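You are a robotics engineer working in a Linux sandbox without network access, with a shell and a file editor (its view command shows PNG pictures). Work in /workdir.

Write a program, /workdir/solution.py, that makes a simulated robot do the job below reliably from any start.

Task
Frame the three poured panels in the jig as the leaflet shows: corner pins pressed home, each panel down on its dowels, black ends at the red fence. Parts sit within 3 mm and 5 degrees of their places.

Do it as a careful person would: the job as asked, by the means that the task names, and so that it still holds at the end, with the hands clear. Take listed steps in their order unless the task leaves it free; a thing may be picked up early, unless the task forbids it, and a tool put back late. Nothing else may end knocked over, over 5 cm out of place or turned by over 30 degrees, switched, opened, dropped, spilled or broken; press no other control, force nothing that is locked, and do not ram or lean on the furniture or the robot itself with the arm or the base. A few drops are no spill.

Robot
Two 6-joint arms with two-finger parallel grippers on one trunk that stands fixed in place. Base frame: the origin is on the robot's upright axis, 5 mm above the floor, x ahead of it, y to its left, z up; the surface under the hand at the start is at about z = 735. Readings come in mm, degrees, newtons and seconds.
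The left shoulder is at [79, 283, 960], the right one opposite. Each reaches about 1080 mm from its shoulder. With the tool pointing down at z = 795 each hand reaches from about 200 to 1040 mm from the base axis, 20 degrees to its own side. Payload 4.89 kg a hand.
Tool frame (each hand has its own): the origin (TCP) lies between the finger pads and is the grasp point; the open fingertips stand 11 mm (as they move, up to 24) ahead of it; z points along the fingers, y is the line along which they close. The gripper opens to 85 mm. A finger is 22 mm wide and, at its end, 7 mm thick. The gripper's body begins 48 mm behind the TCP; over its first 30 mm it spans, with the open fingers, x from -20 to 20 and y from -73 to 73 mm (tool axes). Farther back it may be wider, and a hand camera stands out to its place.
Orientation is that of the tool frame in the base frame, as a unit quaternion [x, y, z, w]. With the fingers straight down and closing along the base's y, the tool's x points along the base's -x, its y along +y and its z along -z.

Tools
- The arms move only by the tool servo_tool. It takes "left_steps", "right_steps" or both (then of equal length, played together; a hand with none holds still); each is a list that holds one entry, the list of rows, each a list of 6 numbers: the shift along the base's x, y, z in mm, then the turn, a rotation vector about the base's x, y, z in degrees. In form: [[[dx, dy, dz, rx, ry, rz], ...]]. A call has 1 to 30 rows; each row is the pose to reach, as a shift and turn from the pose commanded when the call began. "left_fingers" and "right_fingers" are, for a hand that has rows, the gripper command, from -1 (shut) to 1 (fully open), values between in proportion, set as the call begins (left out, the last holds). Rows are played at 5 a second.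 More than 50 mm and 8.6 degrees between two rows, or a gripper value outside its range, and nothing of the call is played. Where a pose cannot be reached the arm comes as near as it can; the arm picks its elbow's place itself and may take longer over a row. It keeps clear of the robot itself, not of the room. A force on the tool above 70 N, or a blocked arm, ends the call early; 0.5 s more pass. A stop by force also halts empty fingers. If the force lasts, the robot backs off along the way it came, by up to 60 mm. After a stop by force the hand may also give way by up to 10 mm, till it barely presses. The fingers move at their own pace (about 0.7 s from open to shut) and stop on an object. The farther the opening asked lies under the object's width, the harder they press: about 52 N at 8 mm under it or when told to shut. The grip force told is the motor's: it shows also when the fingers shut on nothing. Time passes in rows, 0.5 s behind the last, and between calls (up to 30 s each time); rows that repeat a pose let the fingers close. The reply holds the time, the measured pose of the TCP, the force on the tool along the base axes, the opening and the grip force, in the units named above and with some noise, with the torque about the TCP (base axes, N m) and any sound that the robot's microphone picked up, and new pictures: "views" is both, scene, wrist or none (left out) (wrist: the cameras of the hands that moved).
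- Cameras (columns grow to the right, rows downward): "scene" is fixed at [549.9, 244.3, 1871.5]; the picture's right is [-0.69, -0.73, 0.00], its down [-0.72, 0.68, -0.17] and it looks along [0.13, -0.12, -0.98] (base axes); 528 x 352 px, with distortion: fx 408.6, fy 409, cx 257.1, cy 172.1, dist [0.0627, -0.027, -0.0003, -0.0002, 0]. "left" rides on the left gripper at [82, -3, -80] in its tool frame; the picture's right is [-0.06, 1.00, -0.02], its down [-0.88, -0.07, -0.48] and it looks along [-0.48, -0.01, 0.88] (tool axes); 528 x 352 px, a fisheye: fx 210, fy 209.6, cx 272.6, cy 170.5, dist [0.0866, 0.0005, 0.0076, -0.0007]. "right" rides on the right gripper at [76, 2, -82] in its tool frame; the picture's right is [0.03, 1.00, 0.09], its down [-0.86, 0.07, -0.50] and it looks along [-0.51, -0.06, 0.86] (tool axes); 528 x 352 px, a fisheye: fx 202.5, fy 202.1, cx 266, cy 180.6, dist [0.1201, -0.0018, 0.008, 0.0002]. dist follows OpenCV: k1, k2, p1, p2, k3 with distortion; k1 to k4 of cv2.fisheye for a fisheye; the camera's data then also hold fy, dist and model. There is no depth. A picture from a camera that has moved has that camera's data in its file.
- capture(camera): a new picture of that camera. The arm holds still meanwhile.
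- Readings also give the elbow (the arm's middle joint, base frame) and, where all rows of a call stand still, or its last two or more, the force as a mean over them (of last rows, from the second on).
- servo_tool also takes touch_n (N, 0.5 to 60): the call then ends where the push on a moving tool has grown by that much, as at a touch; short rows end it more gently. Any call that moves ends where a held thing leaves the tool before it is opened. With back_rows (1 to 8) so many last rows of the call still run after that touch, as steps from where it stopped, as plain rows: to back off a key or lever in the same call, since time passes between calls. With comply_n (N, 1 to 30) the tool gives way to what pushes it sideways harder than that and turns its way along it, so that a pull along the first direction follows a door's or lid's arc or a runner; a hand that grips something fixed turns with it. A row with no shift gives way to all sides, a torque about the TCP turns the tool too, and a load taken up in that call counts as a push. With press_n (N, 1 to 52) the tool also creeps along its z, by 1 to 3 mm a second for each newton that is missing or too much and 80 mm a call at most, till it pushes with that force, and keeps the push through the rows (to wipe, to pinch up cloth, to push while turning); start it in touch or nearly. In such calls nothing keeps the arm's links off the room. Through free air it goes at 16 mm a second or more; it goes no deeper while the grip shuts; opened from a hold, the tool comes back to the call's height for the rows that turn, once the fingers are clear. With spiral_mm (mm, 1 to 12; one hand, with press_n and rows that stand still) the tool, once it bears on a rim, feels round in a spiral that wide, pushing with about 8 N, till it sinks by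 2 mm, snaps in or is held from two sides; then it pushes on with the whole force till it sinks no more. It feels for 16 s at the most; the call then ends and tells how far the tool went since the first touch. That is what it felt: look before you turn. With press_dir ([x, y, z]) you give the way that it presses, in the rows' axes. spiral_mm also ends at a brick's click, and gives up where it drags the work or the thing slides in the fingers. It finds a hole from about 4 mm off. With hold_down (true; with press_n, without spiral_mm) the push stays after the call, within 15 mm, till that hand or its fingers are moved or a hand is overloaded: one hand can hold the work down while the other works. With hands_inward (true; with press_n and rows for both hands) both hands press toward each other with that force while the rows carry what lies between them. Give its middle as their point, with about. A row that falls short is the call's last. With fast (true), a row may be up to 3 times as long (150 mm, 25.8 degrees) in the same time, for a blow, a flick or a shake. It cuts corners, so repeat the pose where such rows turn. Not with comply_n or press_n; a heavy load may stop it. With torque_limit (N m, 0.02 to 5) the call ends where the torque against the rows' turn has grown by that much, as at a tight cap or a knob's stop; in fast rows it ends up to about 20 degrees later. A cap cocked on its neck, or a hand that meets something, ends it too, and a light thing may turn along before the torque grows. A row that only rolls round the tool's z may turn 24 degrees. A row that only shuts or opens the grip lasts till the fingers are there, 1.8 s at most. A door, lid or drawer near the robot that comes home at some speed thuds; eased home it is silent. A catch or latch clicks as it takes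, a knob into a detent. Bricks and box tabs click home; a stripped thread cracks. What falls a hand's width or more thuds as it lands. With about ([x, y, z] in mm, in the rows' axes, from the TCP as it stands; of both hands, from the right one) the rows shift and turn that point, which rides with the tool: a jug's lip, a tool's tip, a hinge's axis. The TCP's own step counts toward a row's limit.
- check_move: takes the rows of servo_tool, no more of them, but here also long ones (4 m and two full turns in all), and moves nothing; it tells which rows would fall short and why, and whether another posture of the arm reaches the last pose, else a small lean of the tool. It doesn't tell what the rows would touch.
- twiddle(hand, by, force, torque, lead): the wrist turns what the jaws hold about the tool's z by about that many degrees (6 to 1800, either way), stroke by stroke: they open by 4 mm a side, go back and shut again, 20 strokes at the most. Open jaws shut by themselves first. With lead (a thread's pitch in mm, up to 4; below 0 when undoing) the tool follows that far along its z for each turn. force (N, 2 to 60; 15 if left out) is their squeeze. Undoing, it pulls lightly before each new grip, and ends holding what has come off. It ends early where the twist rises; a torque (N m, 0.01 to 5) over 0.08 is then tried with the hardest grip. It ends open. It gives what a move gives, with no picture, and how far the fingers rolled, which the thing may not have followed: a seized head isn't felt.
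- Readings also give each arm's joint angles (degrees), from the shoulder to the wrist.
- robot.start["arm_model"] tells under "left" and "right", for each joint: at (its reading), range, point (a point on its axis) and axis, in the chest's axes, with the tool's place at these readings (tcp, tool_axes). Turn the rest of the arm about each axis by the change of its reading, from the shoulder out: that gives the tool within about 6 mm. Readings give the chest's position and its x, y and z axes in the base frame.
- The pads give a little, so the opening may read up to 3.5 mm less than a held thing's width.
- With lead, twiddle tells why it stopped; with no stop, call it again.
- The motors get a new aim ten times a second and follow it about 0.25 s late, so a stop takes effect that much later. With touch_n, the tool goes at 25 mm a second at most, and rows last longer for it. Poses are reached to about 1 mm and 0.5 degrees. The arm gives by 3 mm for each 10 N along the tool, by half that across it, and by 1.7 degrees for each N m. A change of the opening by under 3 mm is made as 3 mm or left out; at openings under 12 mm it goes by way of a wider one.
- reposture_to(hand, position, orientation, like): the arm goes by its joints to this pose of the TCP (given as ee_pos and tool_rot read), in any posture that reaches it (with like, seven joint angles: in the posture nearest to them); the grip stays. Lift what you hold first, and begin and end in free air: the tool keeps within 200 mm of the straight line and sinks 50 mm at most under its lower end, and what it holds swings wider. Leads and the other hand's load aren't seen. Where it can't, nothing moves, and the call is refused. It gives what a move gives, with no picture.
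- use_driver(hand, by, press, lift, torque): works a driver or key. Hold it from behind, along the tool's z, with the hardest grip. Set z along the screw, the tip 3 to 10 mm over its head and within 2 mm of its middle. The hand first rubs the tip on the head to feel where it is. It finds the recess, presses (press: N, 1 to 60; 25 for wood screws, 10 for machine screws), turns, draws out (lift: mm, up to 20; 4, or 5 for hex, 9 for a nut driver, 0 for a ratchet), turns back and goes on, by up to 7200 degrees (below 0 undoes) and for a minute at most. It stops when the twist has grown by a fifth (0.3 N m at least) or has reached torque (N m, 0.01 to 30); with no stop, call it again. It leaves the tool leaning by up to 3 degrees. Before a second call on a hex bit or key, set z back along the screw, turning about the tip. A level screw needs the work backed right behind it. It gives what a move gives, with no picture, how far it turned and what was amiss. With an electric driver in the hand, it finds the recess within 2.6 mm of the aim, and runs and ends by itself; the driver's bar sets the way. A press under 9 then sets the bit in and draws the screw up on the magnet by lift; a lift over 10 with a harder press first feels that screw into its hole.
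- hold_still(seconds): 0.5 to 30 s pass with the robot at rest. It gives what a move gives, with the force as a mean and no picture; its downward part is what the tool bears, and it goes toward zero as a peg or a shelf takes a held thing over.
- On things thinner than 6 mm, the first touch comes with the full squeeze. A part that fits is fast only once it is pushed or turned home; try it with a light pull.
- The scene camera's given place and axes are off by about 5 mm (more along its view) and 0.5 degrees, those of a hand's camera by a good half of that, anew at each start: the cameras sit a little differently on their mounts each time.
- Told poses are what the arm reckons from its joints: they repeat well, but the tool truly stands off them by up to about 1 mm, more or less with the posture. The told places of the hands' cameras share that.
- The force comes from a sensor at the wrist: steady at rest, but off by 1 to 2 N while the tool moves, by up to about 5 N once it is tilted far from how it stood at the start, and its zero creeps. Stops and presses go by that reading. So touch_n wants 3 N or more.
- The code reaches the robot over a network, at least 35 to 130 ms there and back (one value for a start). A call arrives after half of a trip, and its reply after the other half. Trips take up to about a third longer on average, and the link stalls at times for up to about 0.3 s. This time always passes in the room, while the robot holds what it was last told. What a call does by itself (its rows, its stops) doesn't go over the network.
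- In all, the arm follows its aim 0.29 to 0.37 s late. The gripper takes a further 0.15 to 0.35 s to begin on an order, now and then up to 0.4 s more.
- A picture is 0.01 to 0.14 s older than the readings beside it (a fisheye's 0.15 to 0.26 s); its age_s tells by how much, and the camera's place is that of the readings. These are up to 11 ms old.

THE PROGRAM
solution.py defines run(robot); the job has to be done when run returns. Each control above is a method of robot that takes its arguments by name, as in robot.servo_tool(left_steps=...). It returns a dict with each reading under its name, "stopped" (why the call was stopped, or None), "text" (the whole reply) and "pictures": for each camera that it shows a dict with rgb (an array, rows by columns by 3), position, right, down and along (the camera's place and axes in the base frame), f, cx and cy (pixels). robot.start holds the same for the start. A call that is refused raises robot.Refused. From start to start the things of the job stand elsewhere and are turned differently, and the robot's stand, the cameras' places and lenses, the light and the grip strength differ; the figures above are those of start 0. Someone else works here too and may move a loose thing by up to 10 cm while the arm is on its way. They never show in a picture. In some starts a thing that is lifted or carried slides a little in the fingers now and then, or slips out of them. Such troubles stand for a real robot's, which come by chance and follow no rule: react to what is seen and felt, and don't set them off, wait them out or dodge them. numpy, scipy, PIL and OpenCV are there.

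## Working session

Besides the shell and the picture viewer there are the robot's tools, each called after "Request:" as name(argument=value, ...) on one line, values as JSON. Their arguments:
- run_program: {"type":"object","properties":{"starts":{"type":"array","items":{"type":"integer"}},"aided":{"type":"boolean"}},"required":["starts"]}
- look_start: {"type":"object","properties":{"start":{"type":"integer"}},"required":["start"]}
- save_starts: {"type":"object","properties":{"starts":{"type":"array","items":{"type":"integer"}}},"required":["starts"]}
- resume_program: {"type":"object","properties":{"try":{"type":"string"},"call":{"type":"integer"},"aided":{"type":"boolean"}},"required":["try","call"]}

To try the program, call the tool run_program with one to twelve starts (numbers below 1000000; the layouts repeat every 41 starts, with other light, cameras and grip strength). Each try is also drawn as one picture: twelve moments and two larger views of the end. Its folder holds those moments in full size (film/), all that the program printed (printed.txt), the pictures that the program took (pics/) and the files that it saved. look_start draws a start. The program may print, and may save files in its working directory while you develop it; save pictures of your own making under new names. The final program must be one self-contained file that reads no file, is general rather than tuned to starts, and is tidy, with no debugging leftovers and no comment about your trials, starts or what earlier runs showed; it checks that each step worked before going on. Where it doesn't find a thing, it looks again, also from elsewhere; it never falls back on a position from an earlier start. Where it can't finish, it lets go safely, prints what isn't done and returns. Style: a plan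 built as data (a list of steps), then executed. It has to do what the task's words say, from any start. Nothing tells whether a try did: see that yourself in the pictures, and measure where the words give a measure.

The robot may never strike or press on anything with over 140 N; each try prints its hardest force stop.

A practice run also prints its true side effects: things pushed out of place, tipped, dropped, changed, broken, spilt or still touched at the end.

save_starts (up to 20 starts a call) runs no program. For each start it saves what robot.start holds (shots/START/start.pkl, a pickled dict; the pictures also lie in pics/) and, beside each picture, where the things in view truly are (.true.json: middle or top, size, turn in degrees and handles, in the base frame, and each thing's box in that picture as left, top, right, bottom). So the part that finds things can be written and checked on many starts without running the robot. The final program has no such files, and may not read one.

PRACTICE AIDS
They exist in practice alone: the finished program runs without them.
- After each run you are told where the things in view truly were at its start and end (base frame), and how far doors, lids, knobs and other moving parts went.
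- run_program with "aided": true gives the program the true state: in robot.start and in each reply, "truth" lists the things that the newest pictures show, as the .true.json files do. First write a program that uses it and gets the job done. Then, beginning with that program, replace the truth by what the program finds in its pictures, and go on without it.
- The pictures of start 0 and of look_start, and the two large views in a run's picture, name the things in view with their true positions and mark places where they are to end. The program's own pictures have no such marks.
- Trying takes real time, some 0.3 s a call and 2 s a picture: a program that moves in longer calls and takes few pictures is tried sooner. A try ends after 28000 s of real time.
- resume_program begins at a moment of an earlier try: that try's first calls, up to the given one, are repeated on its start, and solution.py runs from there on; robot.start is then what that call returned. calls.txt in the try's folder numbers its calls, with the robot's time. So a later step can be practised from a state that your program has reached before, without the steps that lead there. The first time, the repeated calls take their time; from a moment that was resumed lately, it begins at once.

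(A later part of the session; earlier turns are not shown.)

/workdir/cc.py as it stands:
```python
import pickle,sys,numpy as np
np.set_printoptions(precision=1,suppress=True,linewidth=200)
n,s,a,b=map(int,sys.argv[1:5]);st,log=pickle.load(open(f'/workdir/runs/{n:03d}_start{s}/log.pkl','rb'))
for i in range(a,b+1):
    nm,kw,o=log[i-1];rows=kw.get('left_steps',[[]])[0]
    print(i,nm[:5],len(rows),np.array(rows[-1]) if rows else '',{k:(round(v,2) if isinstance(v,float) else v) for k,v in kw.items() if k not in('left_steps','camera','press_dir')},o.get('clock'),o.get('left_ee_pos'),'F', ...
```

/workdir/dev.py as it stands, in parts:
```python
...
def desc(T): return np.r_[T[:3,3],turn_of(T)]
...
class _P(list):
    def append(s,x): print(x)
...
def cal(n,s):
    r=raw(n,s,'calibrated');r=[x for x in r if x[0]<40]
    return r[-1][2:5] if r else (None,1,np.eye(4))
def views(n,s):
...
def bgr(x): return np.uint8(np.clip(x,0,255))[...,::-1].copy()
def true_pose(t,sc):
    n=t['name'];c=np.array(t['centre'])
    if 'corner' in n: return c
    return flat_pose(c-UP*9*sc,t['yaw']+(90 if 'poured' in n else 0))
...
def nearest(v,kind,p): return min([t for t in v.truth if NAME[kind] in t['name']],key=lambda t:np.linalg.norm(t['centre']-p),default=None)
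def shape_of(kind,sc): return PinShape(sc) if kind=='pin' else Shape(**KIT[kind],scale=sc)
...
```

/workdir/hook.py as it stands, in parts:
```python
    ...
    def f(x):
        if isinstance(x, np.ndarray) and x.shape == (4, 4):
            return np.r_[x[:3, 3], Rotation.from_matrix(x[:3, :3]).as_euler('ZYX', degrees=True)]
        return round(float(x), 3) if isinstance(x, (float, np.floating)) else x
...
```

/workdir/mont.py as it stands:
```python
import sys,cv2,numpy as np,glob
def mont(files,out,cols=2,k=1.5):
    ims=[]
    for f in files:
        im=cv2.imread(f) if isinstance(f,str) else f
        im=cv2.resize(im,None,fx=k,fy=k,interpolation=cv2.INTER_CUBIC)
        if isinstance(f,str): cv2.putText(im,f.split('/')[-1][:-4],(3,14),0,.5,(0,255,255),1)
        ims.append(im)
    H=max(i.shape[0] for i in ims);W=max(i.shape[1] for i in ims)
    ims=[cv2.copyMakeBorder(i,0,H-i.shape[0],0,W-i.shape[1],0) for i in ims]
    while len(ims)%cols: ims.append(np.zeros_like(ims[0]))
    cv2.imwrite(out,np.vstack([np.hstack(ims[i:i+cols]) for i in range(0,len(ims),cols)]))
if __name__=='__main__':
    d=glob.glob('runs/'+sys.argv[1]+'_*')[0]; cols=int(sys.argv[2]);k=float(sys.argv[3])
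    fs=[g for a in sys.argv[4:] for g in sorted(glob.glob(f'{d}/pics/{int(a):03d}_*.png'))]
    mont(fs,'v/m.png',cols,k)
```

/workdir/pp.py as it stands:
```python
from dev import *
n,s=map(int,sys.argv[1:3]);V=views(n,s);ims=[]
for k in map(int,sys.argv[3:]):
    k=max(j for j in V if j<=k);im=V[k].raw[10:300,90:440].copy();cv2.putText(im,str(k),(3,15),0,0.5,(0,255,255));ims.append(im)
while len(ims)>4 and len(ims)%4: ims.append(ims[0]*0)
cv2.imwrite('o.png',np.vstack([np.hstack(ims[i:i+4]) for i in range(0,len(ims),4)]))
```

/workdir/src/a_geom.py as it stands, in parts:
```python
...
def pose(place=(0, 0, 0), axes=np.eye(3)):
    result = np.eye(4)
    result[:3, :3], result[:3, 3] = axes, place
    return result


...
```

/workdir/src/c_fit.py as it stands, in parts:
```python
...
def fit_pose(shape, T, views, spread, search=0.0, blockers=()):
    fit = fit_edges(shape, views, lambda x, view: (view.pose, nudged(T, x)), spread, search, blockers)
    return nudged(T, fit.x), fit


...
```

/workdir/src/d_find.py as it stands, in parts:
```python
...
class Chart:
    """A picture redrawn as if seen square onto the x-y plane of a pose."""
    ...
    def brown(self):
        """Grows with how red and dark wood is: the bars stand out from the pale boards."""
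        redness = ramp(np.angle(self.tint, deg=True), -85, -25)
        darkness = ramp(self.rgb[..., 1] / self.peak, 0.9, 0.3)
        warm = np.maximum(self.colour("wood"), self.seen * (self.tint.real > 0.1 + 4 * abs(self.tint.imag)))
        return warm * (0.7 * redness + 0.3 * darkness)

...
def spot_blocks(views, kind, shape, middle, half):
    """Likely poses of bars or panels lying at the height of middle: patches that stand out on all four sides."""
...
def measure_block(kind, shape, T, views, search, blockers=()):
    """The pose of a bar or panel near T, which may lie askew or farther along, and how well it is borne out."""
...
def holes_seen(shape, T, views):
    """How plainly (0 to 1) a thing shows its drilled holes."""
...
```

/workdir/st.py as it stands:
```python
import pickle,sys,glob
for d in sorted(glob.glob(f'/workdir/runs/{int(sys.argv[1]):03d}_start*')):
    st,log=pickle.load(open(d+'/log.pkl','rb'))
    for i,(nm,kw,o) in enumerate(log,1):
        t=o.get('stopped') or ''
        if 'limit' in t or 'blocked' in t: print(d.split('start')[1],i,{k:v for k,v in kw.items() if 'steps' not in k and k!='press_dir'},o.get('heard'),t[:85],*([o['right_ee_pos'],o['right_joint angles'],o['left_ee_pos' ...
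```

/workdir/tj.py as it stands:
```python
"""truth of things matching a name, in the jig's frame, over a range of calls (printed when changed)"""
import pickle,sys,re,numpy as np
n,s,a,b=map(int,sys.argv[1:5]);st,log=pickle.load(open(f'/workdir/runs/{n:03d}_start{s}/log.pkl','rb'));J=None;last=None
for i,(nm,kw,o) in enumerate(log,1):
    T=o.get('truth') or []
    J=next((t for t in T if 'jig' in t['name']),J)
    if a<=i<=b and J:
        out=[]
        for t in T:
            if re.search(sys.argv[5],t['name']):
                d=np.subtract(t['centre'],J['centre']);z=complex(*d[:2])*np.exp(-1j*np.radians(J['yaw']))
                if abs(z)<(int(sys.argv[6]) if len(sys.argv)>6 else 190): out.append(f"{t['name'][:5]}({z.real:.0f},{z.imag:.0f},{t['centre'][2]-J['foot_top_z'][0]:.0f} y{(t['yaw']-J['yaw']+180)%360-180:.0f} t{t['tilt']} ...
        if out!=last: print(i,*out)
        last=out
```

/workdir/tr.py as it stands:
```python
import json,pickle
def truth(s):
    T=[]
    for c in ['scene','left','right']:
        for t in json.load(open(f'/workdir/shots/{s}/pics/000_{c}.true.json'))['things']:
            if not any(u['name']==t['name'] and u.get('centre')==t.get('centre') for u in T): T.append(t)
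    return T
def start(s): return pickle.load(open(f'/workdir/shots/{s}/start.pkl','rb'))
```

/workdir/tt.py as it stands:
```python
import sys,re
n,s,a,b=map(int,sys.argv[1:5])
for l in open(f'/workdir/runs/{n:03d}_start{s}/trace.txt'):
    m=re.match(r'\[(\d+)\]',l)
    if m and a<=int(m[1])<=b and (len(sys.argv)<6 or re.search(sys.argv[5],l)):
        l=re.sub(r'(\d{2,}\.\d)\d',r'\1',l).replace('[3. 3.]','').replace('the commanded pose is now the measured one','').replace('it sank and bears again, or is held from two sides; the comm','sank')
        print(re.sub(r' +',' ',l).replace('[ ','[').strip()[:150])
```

```bash
cd /workdir && python pp.py 022 1023 176 179 194 197; python tj.py 022 1004 250 400 'short|long' | cut -c1-230 | head -60; python tt.py 022 1004 330 520 | cut -c1-150 | head -70
```

```text
250 long (-1,73,21 y-180 t0) short(-119,-1,21 y91 t0) long (0,-72,21 y0 t0) short(119,3,32 y-89 t2)
252 long (-1,73,21 y-180 t0) short(-119,-1,21 y91 t0) long (0,-72,21 y0 t0) short(120,1,30 y-89 t2)
253 long (-1,73,21 y-180 t0) short(-119,-1,21 y91 t0) long (0,-72,21 y0 t0) short(121,2,27 y-89 t2)
254 long (-1,73,21 y-180 t0) short(-119,-1,21 y90 t0) long (-0,-73,21 y0 t0) short(118,1,27 y-90 t2)
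255 long (-1,73,21 y-180 t0) short(-120,-1,21 y90 t0) long (-0,-73,21 y0 t0) short(118,1,21 y-90 t2)
258 long (-0,72,21 y-180 t0) short(-119,-1,21 y90 t0) long (0,-73,21 y0 t0) short(119,-1,21 y-90 t2)
260 long (-0,72,21 y-180 t0) short(-119,-1,21 y90 t0) long (0,-73,21 y0 t0) short(119,-1,29 y-90 t2)
262 long (-0,72,21 y-180 t0) short(-119,-1,21 y90 t0) long (0,-73,21 y0 t0) short(117,0,33 y-89 t1)
264 long (0,73,21 y-180 t0) short(-119,-1,21 y90 t0) long (0,-73,21 y0 t0) short(121,1,31 y-89 t1)
265 long (0,73,21 y-180 t0) short(-119,-1,21 y90 t0) long (0,-73,21 y0 t0) short(120,0,26 y-89 t1)
266 long (-0,72,21 y-180 t0) short(-119,-1,21 y90 t0) long (0,-73,21 y0 t0) short(119,1,26 y-90 t1)
267 long (-0,72,21 y-180 t0) short(-119,-1,21 y90 t0) long (0,-73,21 y0 t0) short(118,0,21 y-90 t1)
268 long (-1,73,21 y-180 t0) short(-119,-1,21 y90 t0) long (0,-73,21 y0 t0) short(118,0,21 y-90 t1)
269 long (-0,72,21 y-180 t0) short(-119,-1,21 y90 t0) long (0,-73,21 y0 t0) short(118,0,21 y-90 t1)
270 long (-0,73,21 y-180 t0) short(-120,0,21 y90 t0) long (-1,-73,21 y0 t0) short(119,-1,21 y-90 t1)
272 long (-0,73,21 y-180 t0) short(-120,0,21 y90 t1) long (-1,-73,24 y0 t2) short(118,-1,28 y-90 t1)
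273 long (-0,73,21 y-180 t0) short(-120,0,21 y90 t1) long (-1,-73,24 y0 t2) short(118,-1,29 y-90 t1)
275 long (-0,73,21 y-180 t0) short(-120,0,21 y90 t0) long (-1,-73,21 y0 t0)
291 long (-0,73,21 y-180 t0) short(-120,0,21 y90 t0) long (-1,-73,21 y0 t0) short(116,3,35 y-90 t4)
293 long (-0,73,21 y-180 t0) short(-120,0,21 y90 t0) long (-1,-73,21 y0 t0) short(121,-1,29 y-90 t3)
294 long (-0,73,21 y-180 t0) short(-120,0,21 y90 t0) long (-1,-73,21 y0 t0) short(121,-0,28 y-90 t3)
295 long (-0,73,21 y-180 t0) short(-120,0,21 y90 t0) long (-1,-73,21 y0 t0) short(118,-1,28 y-90 t3)
296 long (-0,73,21 y-180 t0) short(-120,0,21 y90 t0) long (-1,-73,21 y0 t0) short(118,-1,26 y-90 t3)
297 long (-0,73,21 y-180 t0) short(-120,0,21 y90 t0) long (-1,-73,21 y0 t0) short(117,-0,25 y-90 t4)
298 long (-0,73,21 y-180 t0) short(-120,0,21 y90 t0) long (-1,-73,21 y0 t0) short(119,-1,26 y-90 t3)
299 long (-0,73,21 y-180 t0) short(-120,0,21 y90 t0) long (-1,-73,21 y0 t0) short(119,-1,21 y-91 t0)
300 long (-0,73,21 y-180 t0) short(-120,0,21 y90 t0) long (-1,-73,21 y0 t0) short(118,0,21 y-91 t0)
301 long (-0,73,21 y-180 t0) short(-120,0,21 y90 t0) long (-1,-73,21 y0 t0) short(118,0,29 y-91 t0)
303 long (-0,73,21 y-180 t0) short(-120,0,21 y90 t0) long (-1,-73,21 y0 t0) short(118,0,32 y-89 t4)
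305 long (-0,73,21 y-180 t0) short(-120,0,21 y90 t0) long (-1,-73,21 y0 t0) short(121,-0,30 y-89 t3)
306 long (-0,73,21 y-180 t0) short(-120,0,21 y90 t0) long (-1,-73,21 y0 t0) short(121,-0,29 y-89 t3)
307 long (-0,73,21 y-180 t0) short(-120,0,21 y90 t0) long (-1,-73,21 y0 t0) short(118,0,30 y-90 t3)
308 long (-0,73,21 y-180 t0) short(-120,0,21 y90 t0) long (-1,-73,21 y0 t0) short(117,-0,25 y-90 t3)
310 long (-0,73,21 y-180 t0) short(-120,0,21 y90 t0) long (-1,-73,21 y0 t0) short(118,-1,25 y-90 t3)
311 long (-0,73,21 y-180 t0) short(-119,-1,21 y90 t0) long (1,-73,21 y0 t0) short(119,1,21 y-90 t0)
313 long (-0,73,21 y-180 t0) short(-119,-1,21 y90 t0) long (0,-73,21 y0 t0) short(119,1,29 y-90 t0)
314 long (-0,73,21 y-180 t0) short(-119,-1,21 y90 t0) long (0,-73,21 y0 t0) short(119,1,28 y-90 t0)
316 long (-0,73,21 y-180 t0) short(-119,-1,21 y90 t0) long (0,-73,21 y0 t0)
332 long (-0,73,21 y-180 t0) short(-119,-1,21 y90 t0) long (0,-73,21 y0 t0) short(120,2,33 y-89 t0)
334 long (-0,73,21 y-180 t0) short(-119,-1,21 y90 t0) long (0,-73,21 y0 t0) short(121,1,31 y-89 t0)
335 long (-0,73,21 y-180 t0) short(-119,-1,21 y90 t0) long (0,-73,21 y0 t0) short(121,1,27 y-89 t0)
336 long (-0,73,21 y-180 t0) short(-119,-1,21 y90 t0) long (0,-73,21 y0 t0) short(119,1,26 y-89 t0)
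337 long (-0,73,21 y-180 t0) short(-119,-1,21 y90 t0) long (0,-73,21 y0 t0) short(119,1,21 y-89 t0)
338 long (-0,73,21 y-180 t0) short(-119,-1,21 y90 t0) long (0,-73,21 y0 t0) short(119,1,21 y-90 t0)
360 long (-0,73,21 y-180 t0) short(-119,-1,21 y90 t0) long (0,-73,21 y0 t0) short(119,3,32 y-90 t1)
362 long (-0,73,21 y-180 t0) short(-119,-1,21 y90 t0) long (0,-73,21 y0 t0) short(121,2,30 y-90 t1)
363 long (-0,73,21 y-180 t0) short(-119,-1,21 y90 t0) long (0,-73,21 y0 t0) short(120,1,25 y-89 t1)
364 long (-0,73,21 y-180 t0) short(-119,-1,21 y90 t0) long (0,-73,21 y0 t0) short(119,1,26 y-90 t1)
365 long (-0,73,21 y-180 t0) short(-119,-1,21 y90 t0) long (0,-73,21 y0 t0) short(119,1,21 y-90 t1)
368 long (-0,73,21 y-180 t0) short(-120,0,21 y90 t0) long (-1,-73,21 y0 t0) short(119,-1,21 y-90 t1)
370 long (-0,73,21 y-180 t0) short(-120,0,21 y90 t0) long (-1,-73,21 y0 t0) short(119,-1,29 y-90 t1)
372 long (-0,73,21 y-180 t0) short(-120,0,21 y90 t0) long (-1,-73,21 y0 t0) short(118,-1,33 y-90 t0)
374 long (-0,73,21 y-180 t0) short(-120,0,21 y90 t0) long (-1,-73,21 y0 t0) short(120,-1,30 y-90 t0)
375 long (-0,73,21 y-180 t0) short(-120,0,21 y90 t0) long (-1,-73,21 y0 t0) short(120,-1,26 y-90 t0)
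376 long (-0,73,21 y-180 t0) short(-120,0,21 y90 t0) long (-1,-73,21 y0 t0) short(117,-0,27 y-90 t0)
377 long (-0,73,21 y-180 t0) short(-120,0,21 y90 t0) long (-1,-73,21 y0 t0) short(118,-1,21 y-90 t0)
380 long (-1,73,21 y-180 t0) short(-119,-1,21 y90 t0) long (0,-73,21 y1 t0) short(119,1,21 y-89 t0)
381 long (-1,73,21 y-180 t0) short(-119,-1,21 y90 t0) long (0,-73,21 y1 t0) short(120,1,21 y-90 t0)
[330] gripped 21.1 21.06
[333] jig [-0.45 -0.36 0.34 -0.12 0. -0. ] 0.846 0.752
[333] in hand [0.51 0.42 -0.04 -0.06 -0.02 -0.01] [0.66] 0.905
[335] lowered 7.942 [1.22 2.13 -7.85 -0.12 -0.06 0.26]
[337] slid 2.042
[338] press 10 {} [657.3 28.4 783.2] 7.8 snaps 0
[338] pressed 1.842
[347] jig [-0.41 -0.05 0.89 -0.27 0. 0. ] 0.645 0.443
[347] inspected [-1.46 -0.45 2.59 0.28 0.13 0.7 ] [0.76, 0.76, 0.8, 0.76, 0.41, 0.44]
[347] SETBACK the short bar is not down in its seat
[348] STEP seat the right short bar
[354] examined short bar [655.0 26.1 751.1 55.4 -0.13 0.75] 0.708
[354] pick short bar [-11.0 0. 32.7 180. -10. 180. ] 1.0 True
[358] gripped 21.1 21.06
[361] jig [0.17 0.36 0.2 0.24 0. -0. ] 0.864 0.81
[361] in hand [-2.34 0.45 -0.09 -0.13 -0.05 -0.01] [0.51] 0.636
[363] lowered 7.49 [1.43 1.05 -7.35 -0.09 -0.2 0.05]
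[365] slid 2.99
[366] press 10 {} [649.1 16.3 783.6] 10.1 snaps 0
[368] press 10 {'spiral_mm': 3} [647.4 16.8 783.4] 0.3 snaps 0 sank
[368] spiralled 2.59
[368] pressed 2.59
[373] jig [-0.05 0.14 0.23 0.16 0. -0. ] 0.858 0.835
[373] in hand [0.17 0.14 0.01 0.02 -0. -0. ] [0.55] 0.727
[375] lowered 8.596 [1.34 2.12 -8.49 0.13 0.26 -0.09]
[377] slid 2.896
[378] press 10 {} [649.3 16.3 783.2] 12.5 snaps 0
[380] press 10 {'spiral_mm': 3} [643.6 15.2 783. ] 7.5 snaps 0
[380] spiralled 2.196
[380] pressed 2.196
[389] jig [3.33 3.56 0.58 -0.37 0. 0. ] 0.621 0.354
[389] inspected [-1.78 0.45 2.63 0.23 0.11 0.88] [0.8, 0.75, 0.81, 0.76, 0.45, 0.38]
[389] SETBACK the short bar is not down in its seat
[390] STEP seat the right short bar
[396] examined short bar [647.4 22.3 750.6 55.4 0.02 1.24] 0.773
[396] STEP seat the near left pin
[402] found pin [341.1 -191.5 748.8 0. 0. 0. ] True False
[402] found pin [553.1 -95.5 748.8 0. 0. 0. ] True False
[402] found pin [417.1 -245.5 748.8 0. 0. 0. ] True False
[402] found pin [455.1 -189.5 748.8 0. 0. 0. ] True False
[402] board [527.4 -246.8 736.8 -129.3 0. -0. ] 0.78 [0.0, 0.78, 0.0, 0.78]
[408] examined pin [558.9 -91.1 748.0 -140. 8. 0. ] 0.833
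[408] board [527.7 -246.4 736.8 -129.3 -0. -0. ] 0.57 [0.57]
[408] pick pin [1. 0. 19.3 0. 0. 180. ] 100 False
[412] gripped 12.4 12.47
[423] examined pin [742.9 -54.9 755.0 -110. 8. 0. ] 0.735
[423] settled [742.5 -54.5 755.3 -108.7 13.5 0.3 ] [0.64, 0.76]
[423] pick pin [-20.4 0.09 13.3 0.69 -69.5 179.1] 0 True
[426] touched -0.003
[428] gripped 12.4 12.47
[431] jig [-1.41 -1.28 0.96 0.09 -0. 0. ] 0.782 0.848
[431] in hand [-0. -0.17 -0.06 -0.8 0.14 -0. ] [0.2] 0.0
[431] hole [-0.38 -0.12 0. ] 0.559
[433] lowered 16.69 [-6.92 0.08 -15.1 0.08 0.21 -0.04]
[434] press 10 {} [883.4 -32.3 798.8] 5.0 snaps 0
[435] press 20 {} [883.9 -32.7 794.3] 16.9 snaps 0
[435] pressed 4.229
[441] pin proud 4.652
[442] pin pressed 2.252
[443] STEP seat the far left pin
[449] examined pin [453.1 -192.0 751.8 35. 6. 0. ] 0.817
[449] board [527.7 -246.5 736.8 -129.4 -0. 0. ] 0.627 [0.63]
[449] pick pin [7.61 -2.37 19.3 105. 0. 180. ] 116 False
[452] touched 0.396
[454] gripped 23.6 24.45
[465] examined pin [748.2 -52.6 754.7 -112.5 -8. 0. ] 0.751
[465] settled [747.5 -52.0 754.7 -108.2 -1.07 -0.04] [0.88, 0.72]
[465] pick pin [-16.4 -0.01 18.0 -0.06 -54.9 -179.9] 0 True
[468] touched 0.91
[470] gripped 12.4 12.47
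```

View /workdir/o.png

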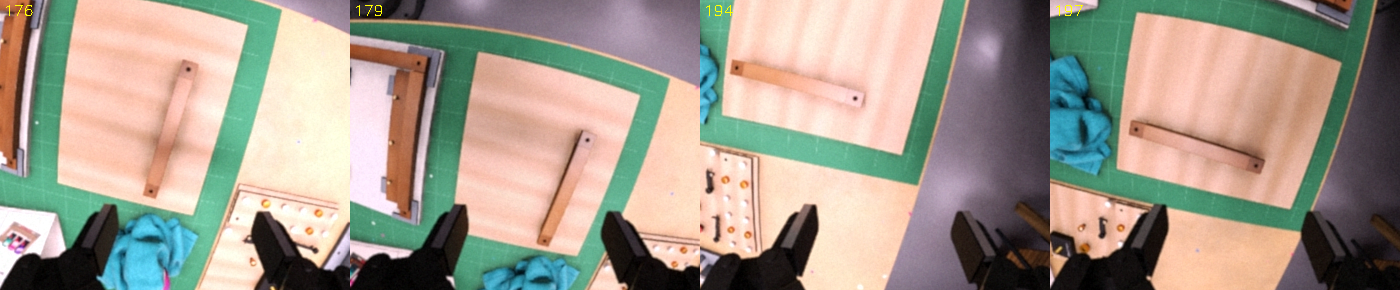

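```bash
cd /workdir && python tj.py 022 1004 432 480 'short|long|corner' | cut -c1-250 | head -20; python cc.py 022 1004 433 447 | cut -c1-250; python tt.py 022 1004 470 500 | cut -c1-150 | head
```

```text
432 long (-1,73,21 y-180 t0) short(-119,-1,21 y90 t0) long (0,-73,21 y1 t0) short(120,1,21 y-90 t0) corne(-117,-89,42 y-154 t2)
433 long (-1,73,21 y-180 t0) short(-119,-1,21 y91 t0) long (1,-73,21 y1 t0) short(120,1,21 y-90 t0) corne(-117,-89,40 y-154 t3)
434 long (-1,73,21 y-180 t0) short(-118,-2,21 y91 t0) long (1,-73,21 y0 t0) short(120,1,21 y-90 t0) corne(-118,-88,32 y-154 t4)
435 long (-1,73,21 y-180 t0) short(-119,-1,21 y91 t0) long (1,-73,20 y0 t0) short(120,1,21 y-90 t0) corne(-118,-88,27 y-154 t1)
437 long (-1,73,21 y-180 t0) short(-119,-1,21 y91 t0) long (1,-73,21 y0 t0) short(120,1,21 y-90 t0) corne(-118,-88,27 y-154 t1)
441 long (-1,73,21 y-180 t0) short(-119,-1,21 y91 t0) long (1,-73,21 y0 t0) short(120,1,21 y-90 t0) corne(-118,-88,27 y-154 t0)
442 long (-1,73,21 y-180 t0) short(-119,-1,21 y91 t0) long (1,-73,21 y1 t0) short(120,1,21 y-90 t0) corne(-118,-88,25 y-154 t0)
456 long (-1,73,21 y-180 t0) short(-119,-1,21 y91 t0) long (1,-73,21 y1 t0) short(120,1,21 y-90 t0) corne(-118,-88,25 y-154 t0) corne(-5,14,32 y13 t91)
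457 long (-1,73,21 y-180 t0) short(-119,-1,21 y91 t0) long (1,-73,21 y1 t0) short(120,1,21 y-90 t0) corne(-118,-88,25 y-154 t0) corne(-5,14,18 y13 t91)
458 long (-1,73,21 y-180 t0) short(-119,-1,21 y91 t0) long (1,-73,21 y1 t0) short(120,1,21 y-90 t0) corne(-118,-88,25 y-154 t0) corne(-6,13,18 y-171 t90)
468 long (-1,73,20 y-180 t0) short(-119,-1,20 y91 t0) long (1,-73,20 y1 t0) short(120,1,20 y-90 t0) corne(-118,-88,25 y-154 t0) corne(-6,13,18 y-162 t90)
469 long (-1,73,21 y-180 t0) short(-119,-1,21 y91 t0) long (1,-73,21 y1 t0) short(120,1,21 y-90 t0) corne(-118,-88,25 y-154 t0) corne(-6,13,18 y-165 t90)
470 long (-1,73,21 y-180 t0) short(-119,-1,21 y91 t0) long (1,-73,21 y1 t0) short(120,1,21 y-90 t0) corne(-118,-88,25 y-154 t0) corne(-7,13,18 y-93 t90)
472 long (-1,73,21 y-180 t0) short(-119,-1,21 y91 t0) long (1,-73,21 y1 t0) short(120,1,21 y-90 t0) corne(-118,-88,25 y-154 t0) corne(-117,84,55 y-15 t1)
473 long (-1,73,21 y-180 t0) short(-119,-1,21 y91 t0) long (1,-73,21 y1 t0) short(120,1,21 y-90 t0) corne(-118,-88,25 y-154 t0) corne(-117,84,43 y-14 t1)
475 long (-1,73,21 y-180 t0) short(-119,-1,21 y91 t0) long (1,-73,21 y1 t0) short(120,1,21 y-90 t0) corne(-118,-88,25 y-154 t0) corne(-120,86,41 y-14 t1)
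476 long (-1,73,21 y-179 t0) short(-119,-1,21 y91 t0) long (1,-73,21 y1 t0) short(119,1,21 y-90 t0) corne(-118,-88,25 y-154 t0) corne(-120,86,39 y-14 t0)
477 long (-1,73,21 y-180 t0) short(-119,-1,21 y91 t0) long (1,-73,21 y1 t0) short(119,1,21 y-90 t0) corne(-118,-88,25 y-154 t0) corne(-120,86,35 y-15 t0)
478 long (-1,73,20 y-180 t0) short(-119,-1,20 y91 t0) long (1,-73,21 y1 t0) short(119,1,21 y-90 t0) corne(-118,-88,25 y-154 t0) corne(-120,86,31 y-15 t1)
480 long (-1,73,20 y-179 t0) short(-119,-1,20 y91 t0) long (1,-73,21 y1 t0) short(119,1,21 y-90 t0) corne(-118,-88,25 y-154 t0) corne(-120,86,31 y-15 t1)
433 servo 15 [ -0.1   0.2 -21.9  -0.   -0.    0. ] {'touch_n': 3.5} 686.1 [884.3, -32.4, 806.7] F [-1.0, -0.9, -0.8] M [0.12, -0.12, 0.06] 12.4  stopped in row 5 (left hand): the force on the tool changed by as much 
434 servo 4 [0. 0. 0. 0. 0. 0.] {'press_n': 10} 687.6 [883.4, -32.3, 798.8] F [-1.6, -0.5, 5.0] M [0.07, -0.13, 0.06] 12.4   
435 servo 6 [0. 0. 0. 0. 0. 0.] {'press_n': 20} 689.5 [883.9, -32.7, 794.3] F [-1.9, -0.3, 16.9] M [0.13, -0.01, 0.08] 12.4   
436 servo 1 [0.  0.  7.9 0.  0.  0. ] {} 690.5 [884.0, -32.7, 794.4] F [1.7, -2.1, 4.6] M [0.12, -0.08, 0.08] 12.4   
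437 servo 1 [0. 0. 0. 0. 0. 0.] {'left_fingers': -0.52} 692.0 [883.9, -32.7, 794.4] F [-0.9, -1.1, -0.6] M [0.15, -0.08, 0.1] 20.8   
438 servo 2 [ 0.  0. 24.  0. -0. -0.] {} 693.0 [882.8, -32.2, 814.4] F [-0.4, -1.0, -1.1] M [0.12, -0.07, 0.04] 20.8   
439 check 15 [ 16.6 -11.7   2.3 -36.9  30.5 163.1] {} None None F None M None None   
440 servo 26 [ 16.6 -11.7   2.3 -36.9  30.5 163.1] {'left_fingers': -1.0} 699.0 [900.2, -43.8, 816.4] F [-0.5, -1.1, -0.2] M [0.17, -0.05, 0.08] 0.0   
441 servo 11 [ -0.3  -0.  -20.9   0.    0.1  -0. ] {'touch_n': 3.5} 701.7 [900.3, -43.7, 803.4] F [-0.5, -1.1, 0.2] M [0.15, -0.06, 0.07] 0.0  stopped in row 10 (left hand): the force on the tool changed by as muc 
442 servo 25 [ -0.1  -0.  -44.7   0.    0.1  -0. ] {'touch_n': 54} 706.9 [900.5, -44.0, 801.0] F [-2.9, -0.3, 4.4] M [0.2, 0.04, 0.05] 0.0 snap stopped in row 23 (left hand): the force on the tool changed by as muc 
443 servo 2 [ 1.  -0.1 15.   0.1 -0.5  0.1] {} 708.0 [900.4, -43.9, 813.8] F [-0.4, -1.3, -0.7] M [0.18, -0.05, 0.04] 0.0   
444 check 15 [-427.  -173.7   25.3  -29.3   35.2  162.1] {} None None F None M None None   
445 servo 28 [-427.  -173.7   25.3  -29.3   35.2  162.1] {'left_fingers': -0.06} 714.4 [473.9, -217.3, 839.6] F [-0.2, -1.2, -1.0] M [0.15, -0.01, 0.01] 40.0   
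446 captu 0  {} None None F None M None None   
447 check 15 [ 27.1 -42.3 -15.5  33.6  21.8  -0.1] {} None None F None M None None   
[470] gripped 12.4 12.47
[474] jig [-0.79 1.2 1.45 0.14 0. -0. ] 0.725 0.816
[474] in hand [0.08 -0.15 0.04 -0.48 -0.18 0. ] [0.43] 0.3
[474] hole [1.68 -1.81 0. ] 0.76
[476] lowered 17.12 [-9.6 -0.04 -14.1 0.13 0.03 0.01]
[477] press 10 {} [784.6 -170.5 798. ] 8.2 snaps 0
[478] press 20 {} [784.7 -170.3 793.8] 19.7 snaps 0
[479] press 30 {} [784.6 -170.3 793.7] 31.1 snaps 0
[480] press 42 {} [784.6 -170.2 793.6] 41.6 snaps 0
[480] pressed 7.902
```

```bash
cd /workdir && cat > t30.py <<'E'
from dev import *
n,s=22,1023;V=views(n,s);J,sc,_=cal(n,s);sh=shape_of('short bar',sc);table=J[2,3]-12*sc
for a,b in((37,40),(176,179),(194,197),(212,215)):
    vs=[V[a],V[b]];t=nearest(V[a],'short bar',np.array([670,890,745]));print('true',t['centre'],t['yaw'])
    mid=np.array([t['centre'][0]-30,t['centre'][1]-30,table+6])
    for T,score in itertools.islice(spot_blocks(vs,'short bar',sh,mid,186),4):
        T2,q=measure_block('short bar',sh,T,vs,(14,6,6));f=fit_pose(sh,T2,vs,[.1]*6)[1]
        print(desc(T),round(score,3),desc(T2),round(q,2),round(f.support,2),round(holes_seen(sh,T2,vs),2))
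    T=true_pose(t,sc);print([round(fit_pose(sh,T,[v],[1]*6,2)[1].support,2) for v in vs])
E
python t30.py
```

```text
true [650.0, 894.0, 745.0] -12.0
[440.   679.   736.01   0.     0.    81.  ] 0.173 [448.64 678.69 735.03   0.39   0.32  82.35] 0.07 0.17 0.0
[615.   944.   736.01   0.     0.   171.  ] 0.161 [599.67 954.96 736.93   0.08   6.01 166.21] 0.74 0.74 1.0
[780.   814.   736.01   0.     0.    78.  ] 0.136 [790.93 800.33 723.46  -8.76  -4.89  81.15] 0.16 0.39 0.0
[540.   874.   736.01   0.     0.    60.  ] 0.136 [539.6  873.75 733.48   0.86  -3.77  58.35] 0.14 0.2 0.5
[np.float64(0.5), np.float64(0.73)]
true [680.0, 887.0, 745.0] -12.0
[780.   812.   736.01   0.     0.    81.  ] 0.263 [790.56 799.   721.03  -6.7   -3.77  81.21] 0.14 0.36 0.0
[775.   779.5  736.01   0.     0.    81.  ] 0.248 [783.09 771.48 722.8    3.56   5.77  80.68] 0.1 0.26 0.0
[497.5  709.5  736.01   0.     0.    96.  ] 0.198 [492.57 706.92 737.72  -1.53  -4.23  99.75] 0.04 0.09 0.09
[467.5  702.   736.01   0.     0.   111.  ] 0.19 [470.17 709.08 733.64  -1.56  -2.02 108.76] 0.09 0.13 0.43
[np.float64(0.55), np.float64(0.79)]
true [680.0, 887.0, 745.0] -12.0
[775.   804.5  736.01   0.     0.    84.  ] 0.266 [791.34 796.96 717.44  -2.75  -1.78  81.82] 0.15 0.34 0.0
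[630.   822.   736.01   0.     0.    69.  ] 0.245 [629.84 823.03 735.95   0.73   0.48  70.26] 0.01 0.01 0.0
[677.5  817.   736.01   0.     0.    72.  ] 0.231 [674.17 817.98 735.91   0.69   0.34  72.36] 0.01 0.02 0.0
[570.   834.5  736.01   0.     0.    84.  ] 0.214 [574.58 833.02 733.44   2.16   3.75  82.12] 0.03 0.08 0.0
[np.float64(0.46), np.float64(0.77)]
true [680.0, 887.0, 745.0] -12.0
[470.   699.5  736.01   0.     0.   111.  ] 0.194 [473.12 700.26 735.23   3.39   1.21 108.71] 0.06 0.13 0.11
[500.   709.5  736.01   0.     0.    96.  ] 0.185 [498.35 718.9  738.82  -2.14  -1.71  93.03] 0.08 0.13 0.39
[520.   694.5  736.01   0.     0.   111.  ] 0.177 [520.27 690.29 736.11  -2.93  -1.7  115.17] 0.05 0.12 0.08
[485.   672.   736.01   0.     0.    90.  ] 0.176 [485.21 667.48 728.25  -7.16   1.47  87.29] 0.09 0.21 0.0
[np.float64(0.61), np.float64(0.71)]
```

```bash
cd /workdir && cat > t31.py <<'E'
from dev import *
n,s=22,1023;V=views(n,s);J,sc,_=cal(n,s);sh=shape_of('short bar',sc);table=J[2,3]-12*sc
rows=[]
for k in(176,179,194,197):
    c=Chart(V[k],pose([650,850,table+19]),230,2.5)
    g=lambda a:cv2.cvtColor(np.uint8(np.clip(a,0,1)*255),8)
    rows.append(np.vstack([bgr(c.rgb),g(c.brown()),g(abs(c.tint))]))
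cv2.imwrite('o.png',np.hstack(rows))
E
python t31.py
```

```text
(no output)
```

View /workdir/o.png

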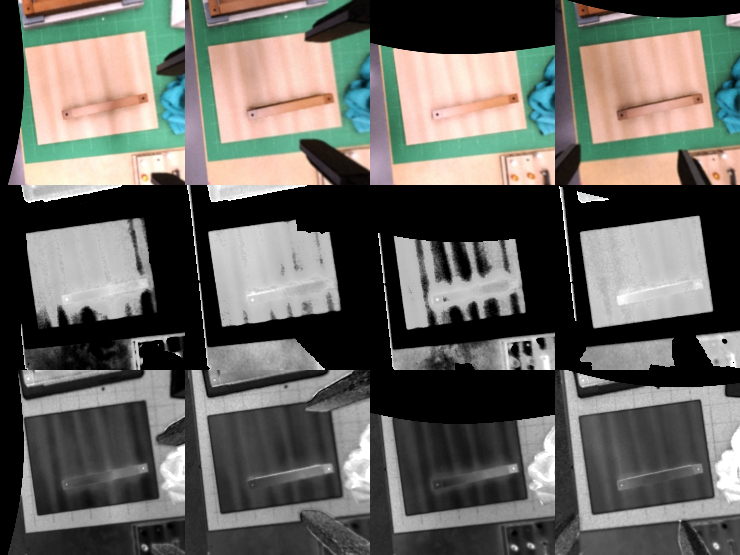

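```bash
cd /workdir && python tt.py 022 1006 0 700 'pin|press|lowered|hole|SETBACK|calib|change' | cut -c1-130 | head -90
```

```text
[13] leaflet ('pink', 'purple', 'teal') 0.383 0.005
[28] calibrated [668.3 8.92 758.8 -49.8 -0. 0. ] 0.942 [-1.63 1.07 3.51 -0.2 0.03 -0.06] 0.917 left
[55] lowered 1.865 [0.03 0.26 -1.89 0.25 -0.34 -0.08]
[56] press 10 {} [573.4 -12.6 794.9] 9.8 snaps 0
[58] press 10 {'spiral_mm': 3} [571.8 -12.4 791. ] 7.8 snaps 0
[58] pressed -2.035
[82] lowered 5.565 [1.01 0.12 -5.47 0.18 -0.26 0.02]
[83] press 10 {} [710.6 89.5 795.6] 9.8 snaps 0
[85] press 10 {'spiral_mm': 3} [709.5 88.4 791.1] 6.5 snaps 0
[85] pressed -2.135
[103] SETBACK the fingers met something beside the short bar
[131] lowered 6.126 [1.37 2.02 -5.98 -0.25 0.03 0. ]
[134] press 10 {} [579.4 93.3 792.2] 8.0 snaps 0
[134] pressed 0.526
[158] lowered 6.188 [0.9 -2.7 -6.12 -0.06 0.03 -0.11]
[161] press 10 {} [728.2 -85.6 792.3] 8.9 snaps 0
[161] pressed 0.488
[170] STEP seat the near left pin
[176] found pin [410.1 -249. 759.5 0. 0. 0. ] True False
[176] found pin [480.1 -71. 759.5 0. 0. 0. ] True False
[176] found pin [338.1 -291. 759.5 0. 0. 0. ] True False
[176] found pin [412.1 -225. 759.5 0. 0. 0. ] True False
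[182] examined pin [481.4 -67.0 755.0 -55. 14. 0. ] 0.779
[182] pick pin [1. -0. 19.4 180. 0. 180. ] 100 False
[198] examined pin [657.8 6.26 762.9 -140. -4. 0. ] 0.562
[198] pick pin [-16.5 -0. 18.0 -0. -55.4 -180. ] 0 True
[206] hole [0.75 0.6 0. ] 0.708
[208] lowered 14.51 [-7.9 -0.22 -12.1 -0.07 -0.1 -0.35]
[209] press 10 {} [505.1 37. 806.9] 8.7 snaps 0
[210] press 20 {} [505. 37. 801.3] 15.3 snaps 0
[210] pressed 4.821
[216] SETBACK the pin is not in its hole
[217] STEP seat the near left pin
[223] examined pin [541.0 61.8 760.0 0. 90. 0. ] 0.027
[235] examined pin [415.9 -224.6 758.0 -175. 0. 0. ] 0.762
[235] pick pin [4.4 9.19 19.4 -75. 0. 180. ] 120 False
[251] examined pin [656.3 7.25 763.5 -140. 0. 0. ] 0.543
[251] pick pin [-16.6 0. 17.9 0. -55.6 180. ] 0 True
[259] hole [0.33 0.68 0. ] 0.712
[261] lowered 12.38 [-6.84 -0.27 -10.2 0.11 -0.1 -0.08]
[262] press 10 {} [505. 36.7 806.8] 9.9 snaps 0
[263] press 20 {} [504.7 36.8 801.1] 13.5 snaps 0
[263] pressed 5.148
[269] SETBACK the pin is not in its hole
[270] STEP seat the near left pin
[276] examined pin [518.5 45.6 767.5 0. 90. 0. ] 0.072
[282] found pin [476.5 8.65 771.5 0. 0. 0. ] True False
[282] found pin [596.5 -9.35 771.5 0. 0. 0. ] True False
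[288] examined pin [581.0 -29.3 755.0 0. 90. 0. ] 0.086
[294] found pin [478.5 -123.3 771.5 0. 0. 0. ] True False
[300] examined pin [474.7 9.02 755.0 -137.5 6. 0. ] 0.771
[300] pick pin [1. 0. 19.4 0. 0. 180. ] 100 False
[316] examined pin [656.6 3.77 762.7 -137.5 -2. 0. ] 0.569
[316] pick pin [-16.6 0. 18.0 0.01 -55.5 179.9] 0 True
[324] hole [0.35 0.57 -0. ] 0.711
[326] lowered 11.92 [-6.64 -0.09 -9.99 -0.07 -0.1 0.02]
[327] press 10 {} [504.6 36.7 807.1] 9.2 snaps 0
[328] press 20 {} [504.8 36.6 801.2] 15.9 snaps 0
[328] pressed 4.892
[334] pin proud 12.09
[335] pin pressed -0.671
[336] STEP seat the far left pin
[342] examined pin [465.5 -135.3 755.0 0. 90. 0. ] 0.096
[354] examined pin [412.0 -251.5 758.7 55. 0. 0. ] 0.778
[354] pick pin [1. -0. 19.4 0. 0. 180. ] 100 False
[370] examined pin [655.5 6.4 763.2 -135. 4. 0. ] 0.557
[370] pick pin [-16.5 0.01 18.1 0.04 -55.2 179.9] 0 True
[378] hole [0.15 0.45 0. ] 0.709
[380] lowered 12.49 [-7.05 0.06 -10.2 -0.26 0.15 0.08]
[381] press 10 {} [638.5 143.5 807. ] 9.3 snaps 0
[382] press 20 {} [638.2 143.6 801.9] 14.6 snaps 0
[382] pressed 5.659
[388] SETBACK the pin is not in its hole
[389] STEP seat the far left pin
[395] examined pin [635.1 142.9 782.5 40. 12. 0. ] 0.642
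[395] pick pin [1. -0. 19.4 180. 0. 180. ] 100 False
[411] examined pin [656.4 7.32 764.2 -137.5 14. 0. ] 0.663
[411] pick pin [-20.5 -0.23 13.2 -1.76 -70.0 -177.9] 0 True
[419] hole [-0.7 -0.22 0. ] 0.7
[421] lowered 12.46 [-4.05 -0.26 -11.7 -0.07 -0.22 -0.09]
[422] press 10 {} [641.1 150.3 811.3] 10.0 snaps 0
[423] press 20 {} [641.8 150.5 805.4] 13.3 snaps 0
[423] pressed 5.546
[429] SETBACK the pin is not in its hole
[430] STEP seat the far left pin
[439] examined pin [652.6 155.2 789.2 0. 90. 0. ] 0.793
[442] pin proud 12.1
[443] SETBACK stopped in row 18 (left hand): the force on the tool passed its limit at 83 N (the readings are from after the stop)
[444] STEP seat the far left pin
[453] examined pin [652.6 155.7 779.5 0. 90. 0. ] 0.804
```

```bash
cd /workdir && python st.py 022 | cut -c1-260; for s in 1024 1011; do grep -n -B9 'SETBACK.*\(limit\|force on\|pin is not\)' runs/022_start$s/trace.txt | cut -c1-130; done; cat t14.py
```

```text
1006 443 {'touch_n': 54} snap stopped in row 18 (left hand): the force on the tool passed its limit at 83 N (the re
1024 327 {'touch_n': 54} snap stopped in row 11 (left hand): the force on the tool passed its limit at 70 N (the re
127-[313] gripped 13.7 13.546
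128-[316] jig [ 2.15 -1.49 -0.01  0.1  -0.    0.  ] 0.808 0.734
129-[316] in hand [ 0.17 -0.03 -0.11 -0.54  0.48 -0.  ] [0.88] 0.711
130-[316] hole [-0.36 -0.76 -0.  ] 0.742
131-[318] lowered 12.207 [-7.15 -0.41 -9.9   0.23 -0.22 -0.06]
132-[319] press 10 {} [546.3 148.  800.3] 9.5 snaps 0 
133-[320] press 20 {} [546.  147.7 794. ] 19.0 snaps 0 
134-[320] pressed 4.307
135-[326] pin proud 5.411
136:[327] SETBACK stopped in row 11 (left hand): the force on the tool passed its limit at 70 N (the readings are from after the s
109-[253] jig [ 0.06  2.61  0.04 -0.04 -0.    0.  ] 0.781 0.541
110-[253] in hand [-0.23 -0.46 -0.7  -1.78  1.44 -0.02] [0.53] 1.0
111-[253] hole [-0.86  0.72 -0.  ] 0.641
112-[255] lowered 12.776 [ -4.98   0.   -11.78   0.09   0.02   0.16]
113-[256] press 10 {} [967.5 108.4 810.4] 8.8 snaps 0 
114-[257] press 20 {} [968.9 108.3 803.7] 12.0 snaps 0 
115-[257] pressed 5.176
116-[263] pin proud 6.178
117-[265] pin pressed 4.578
118:[266] SETBACK the pin is not down in its seat
from dev import *
kind=sys.argv[1]
for n,s in runs(*map(int,sys.argv[2:])):
    out=[];cur=None
    for r in raw(n,s):
        if r[1]=='_aim': cur=[] if r[2]==kind else None
        if cur is None: continue
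        if r[1]=='lowered': cur.append(f'L{r[2]:.1f}')
        if r[1]=='slid': cur.append(f'sl{r[2]:.1f}')
        if r[1]=='spiralled': cur.append(f'S{r[2]:.1f}')
        if r[1]=='pressed': cur.append(f'P{r[2]:.1f}')
        if r[1]=='inspected': out.append(' '.join(cur)+(f' BAD{r[2][2,3]:.1f}' if r[2][2,3]>1.2 else ''));cur=None
    print(n,s,' | '.join(out))
```

```bash
cd /workdir && python tj.py 022 1006 200 272 'corner' | cut -c1-200 | head -40; python cc.py 022 1006 208 216 | cut -c1-200;  python cc.py 022 1006 442 443 | cut -c1-200; python tj.py 022 1006 206 207 'bar'; python pp.py 022 1006 206 220 259 273
```

```text
200 corne(1,-14,17 y0 t90)
205 corne(-117,-85,45 y-91 t1)
207 corne(-117,-86,43 y-90 t1)
208 corne(-117,-86,39 y-90 t1)
209 corne(-116,-85,35 y-91 t1)
210 corne(-117,-86,34 y-92 t1)
211 corne(-117,-86,35 y-92 t1)
212
242 corne(1,-14,31 y-6 t89)
243 corne(1,-14,17 y-7 t88)
244 corne(-0,-14,17 y-1 t90)
256 corne(-0,-14,17 y-3 t90)
258 corne(-117,-86,45 y-105 t1)
260 corne(-117,-86,43 y-105 t1)
261 corne(-117,-86,37 y-105 t2)
262 corne(-116,-85,35 y-104 t2)
263 corne(-117,-87,34 y-104 t4)
264 corne(-117,-87,35 y-104 t3)
265 corne(-117,-88,37 y-105 t11)
269 corne(-117,-88,36 y-105 t11)
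270
208 servo 15 [  0.2  -0.  -21.7  -0.1  -0.1  -0.1] {'touch_n': 3.5} 346.7 [504.8, 37.2, 811.0] F [-0.7, -1.1, -0.3] M [0.11, -0.19, 0.01] 12.0  stopped in row 6 (left hand): the force on the tool chan
209 servo 4 [0. 0. 0. 0. 0. 0.] {'press_n': 10} 348.2 [505.1, 37.0, 806.9] F [-1.6, -1.9, 8.7] M [0.16, -0.27, 0.02] 12.0   
210 servo 6 [0. 0. 0. 0. 0. 0.] {'press_n': 20} 350.1 [505.0, 37.0, 801.3] F [-2.0, 0.5, 15.3] M [0.29, -0.44, 0.05] 12.0   
211 servo 1 [ 0.   0.   7.2 -0.  -0.   0. ] {} 351.0 [505.2, 37.0, 802.9] F [-0.5, -0.8, 2.2] M [0.22, -0.28, 0.05] 12.0   
212 servo 1 [0. 0. 0. 0. 0. 0.] {'left_fingers': -0.52} 352.3 [505.2, 37.4, 801.5] F [-1.0, -0.9, -1.0] M [0.12, -0.21, 0.03] 20.7   
213 servo 2 [ 0.  0. 24.  0.  0. -0.] {} 353.4 [505.0, 37.7, 825.5] F [-1.2, -1.2, -1.5] M [0.19, -0.27, 0.04] 20.7 thud, thud  
214 check 15 [ 15.5   7.1  -0.3   1.2  36.1 -53.8] {} None None F None M None None   
215 servo 15 [ 15.5   7.1  -0.3   1.2  36.1 -53.8] {'left_fingers': -1.0} 357.2 [520.4, 44.7, 825.3] F [0.2, 0.2, 0.6] M [-0.02, 0.03, 0.02] 0.0   
216 servo 11 [  0.    0.  -21.    0.1  -0.1  -0.1] {'touch_n': 3.5} 360.1 [520.8, 44.5, 804.3] F [0.4, 0.2, 0.6] M [-0.02, 0.07, 0.01] 0.0   
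442 servo 11 [ -0.1  -0.1 -21.   -0.    0.1   0. ] {'touch_n': 3.5} 685.7 [652.2, 156.2, 819.3] F [0.2, 0.5, 1.6] M [-0.04, 0.06, 0.0] 0.0  stopped in row 6 (left hand): the force on the tool changed 
443 servo 29 [ -0.1  -0.1 -52.1  -0.    0.1   0. ] {'touch_n': 54} 689.8 [653.1, 156.0, 807.0] F [-1.0, 0.0, 4.8] M [-0.06, 0.09, 0.0] 0.0 snap stopped in row 18 (left hand): the force on the tool pas
206 long (-1,72,20 y-180 t0) short(116,0,20 y90 t0) long (-0,-72,20 y0 t0) short(-117,0,20 y90 t0)
```

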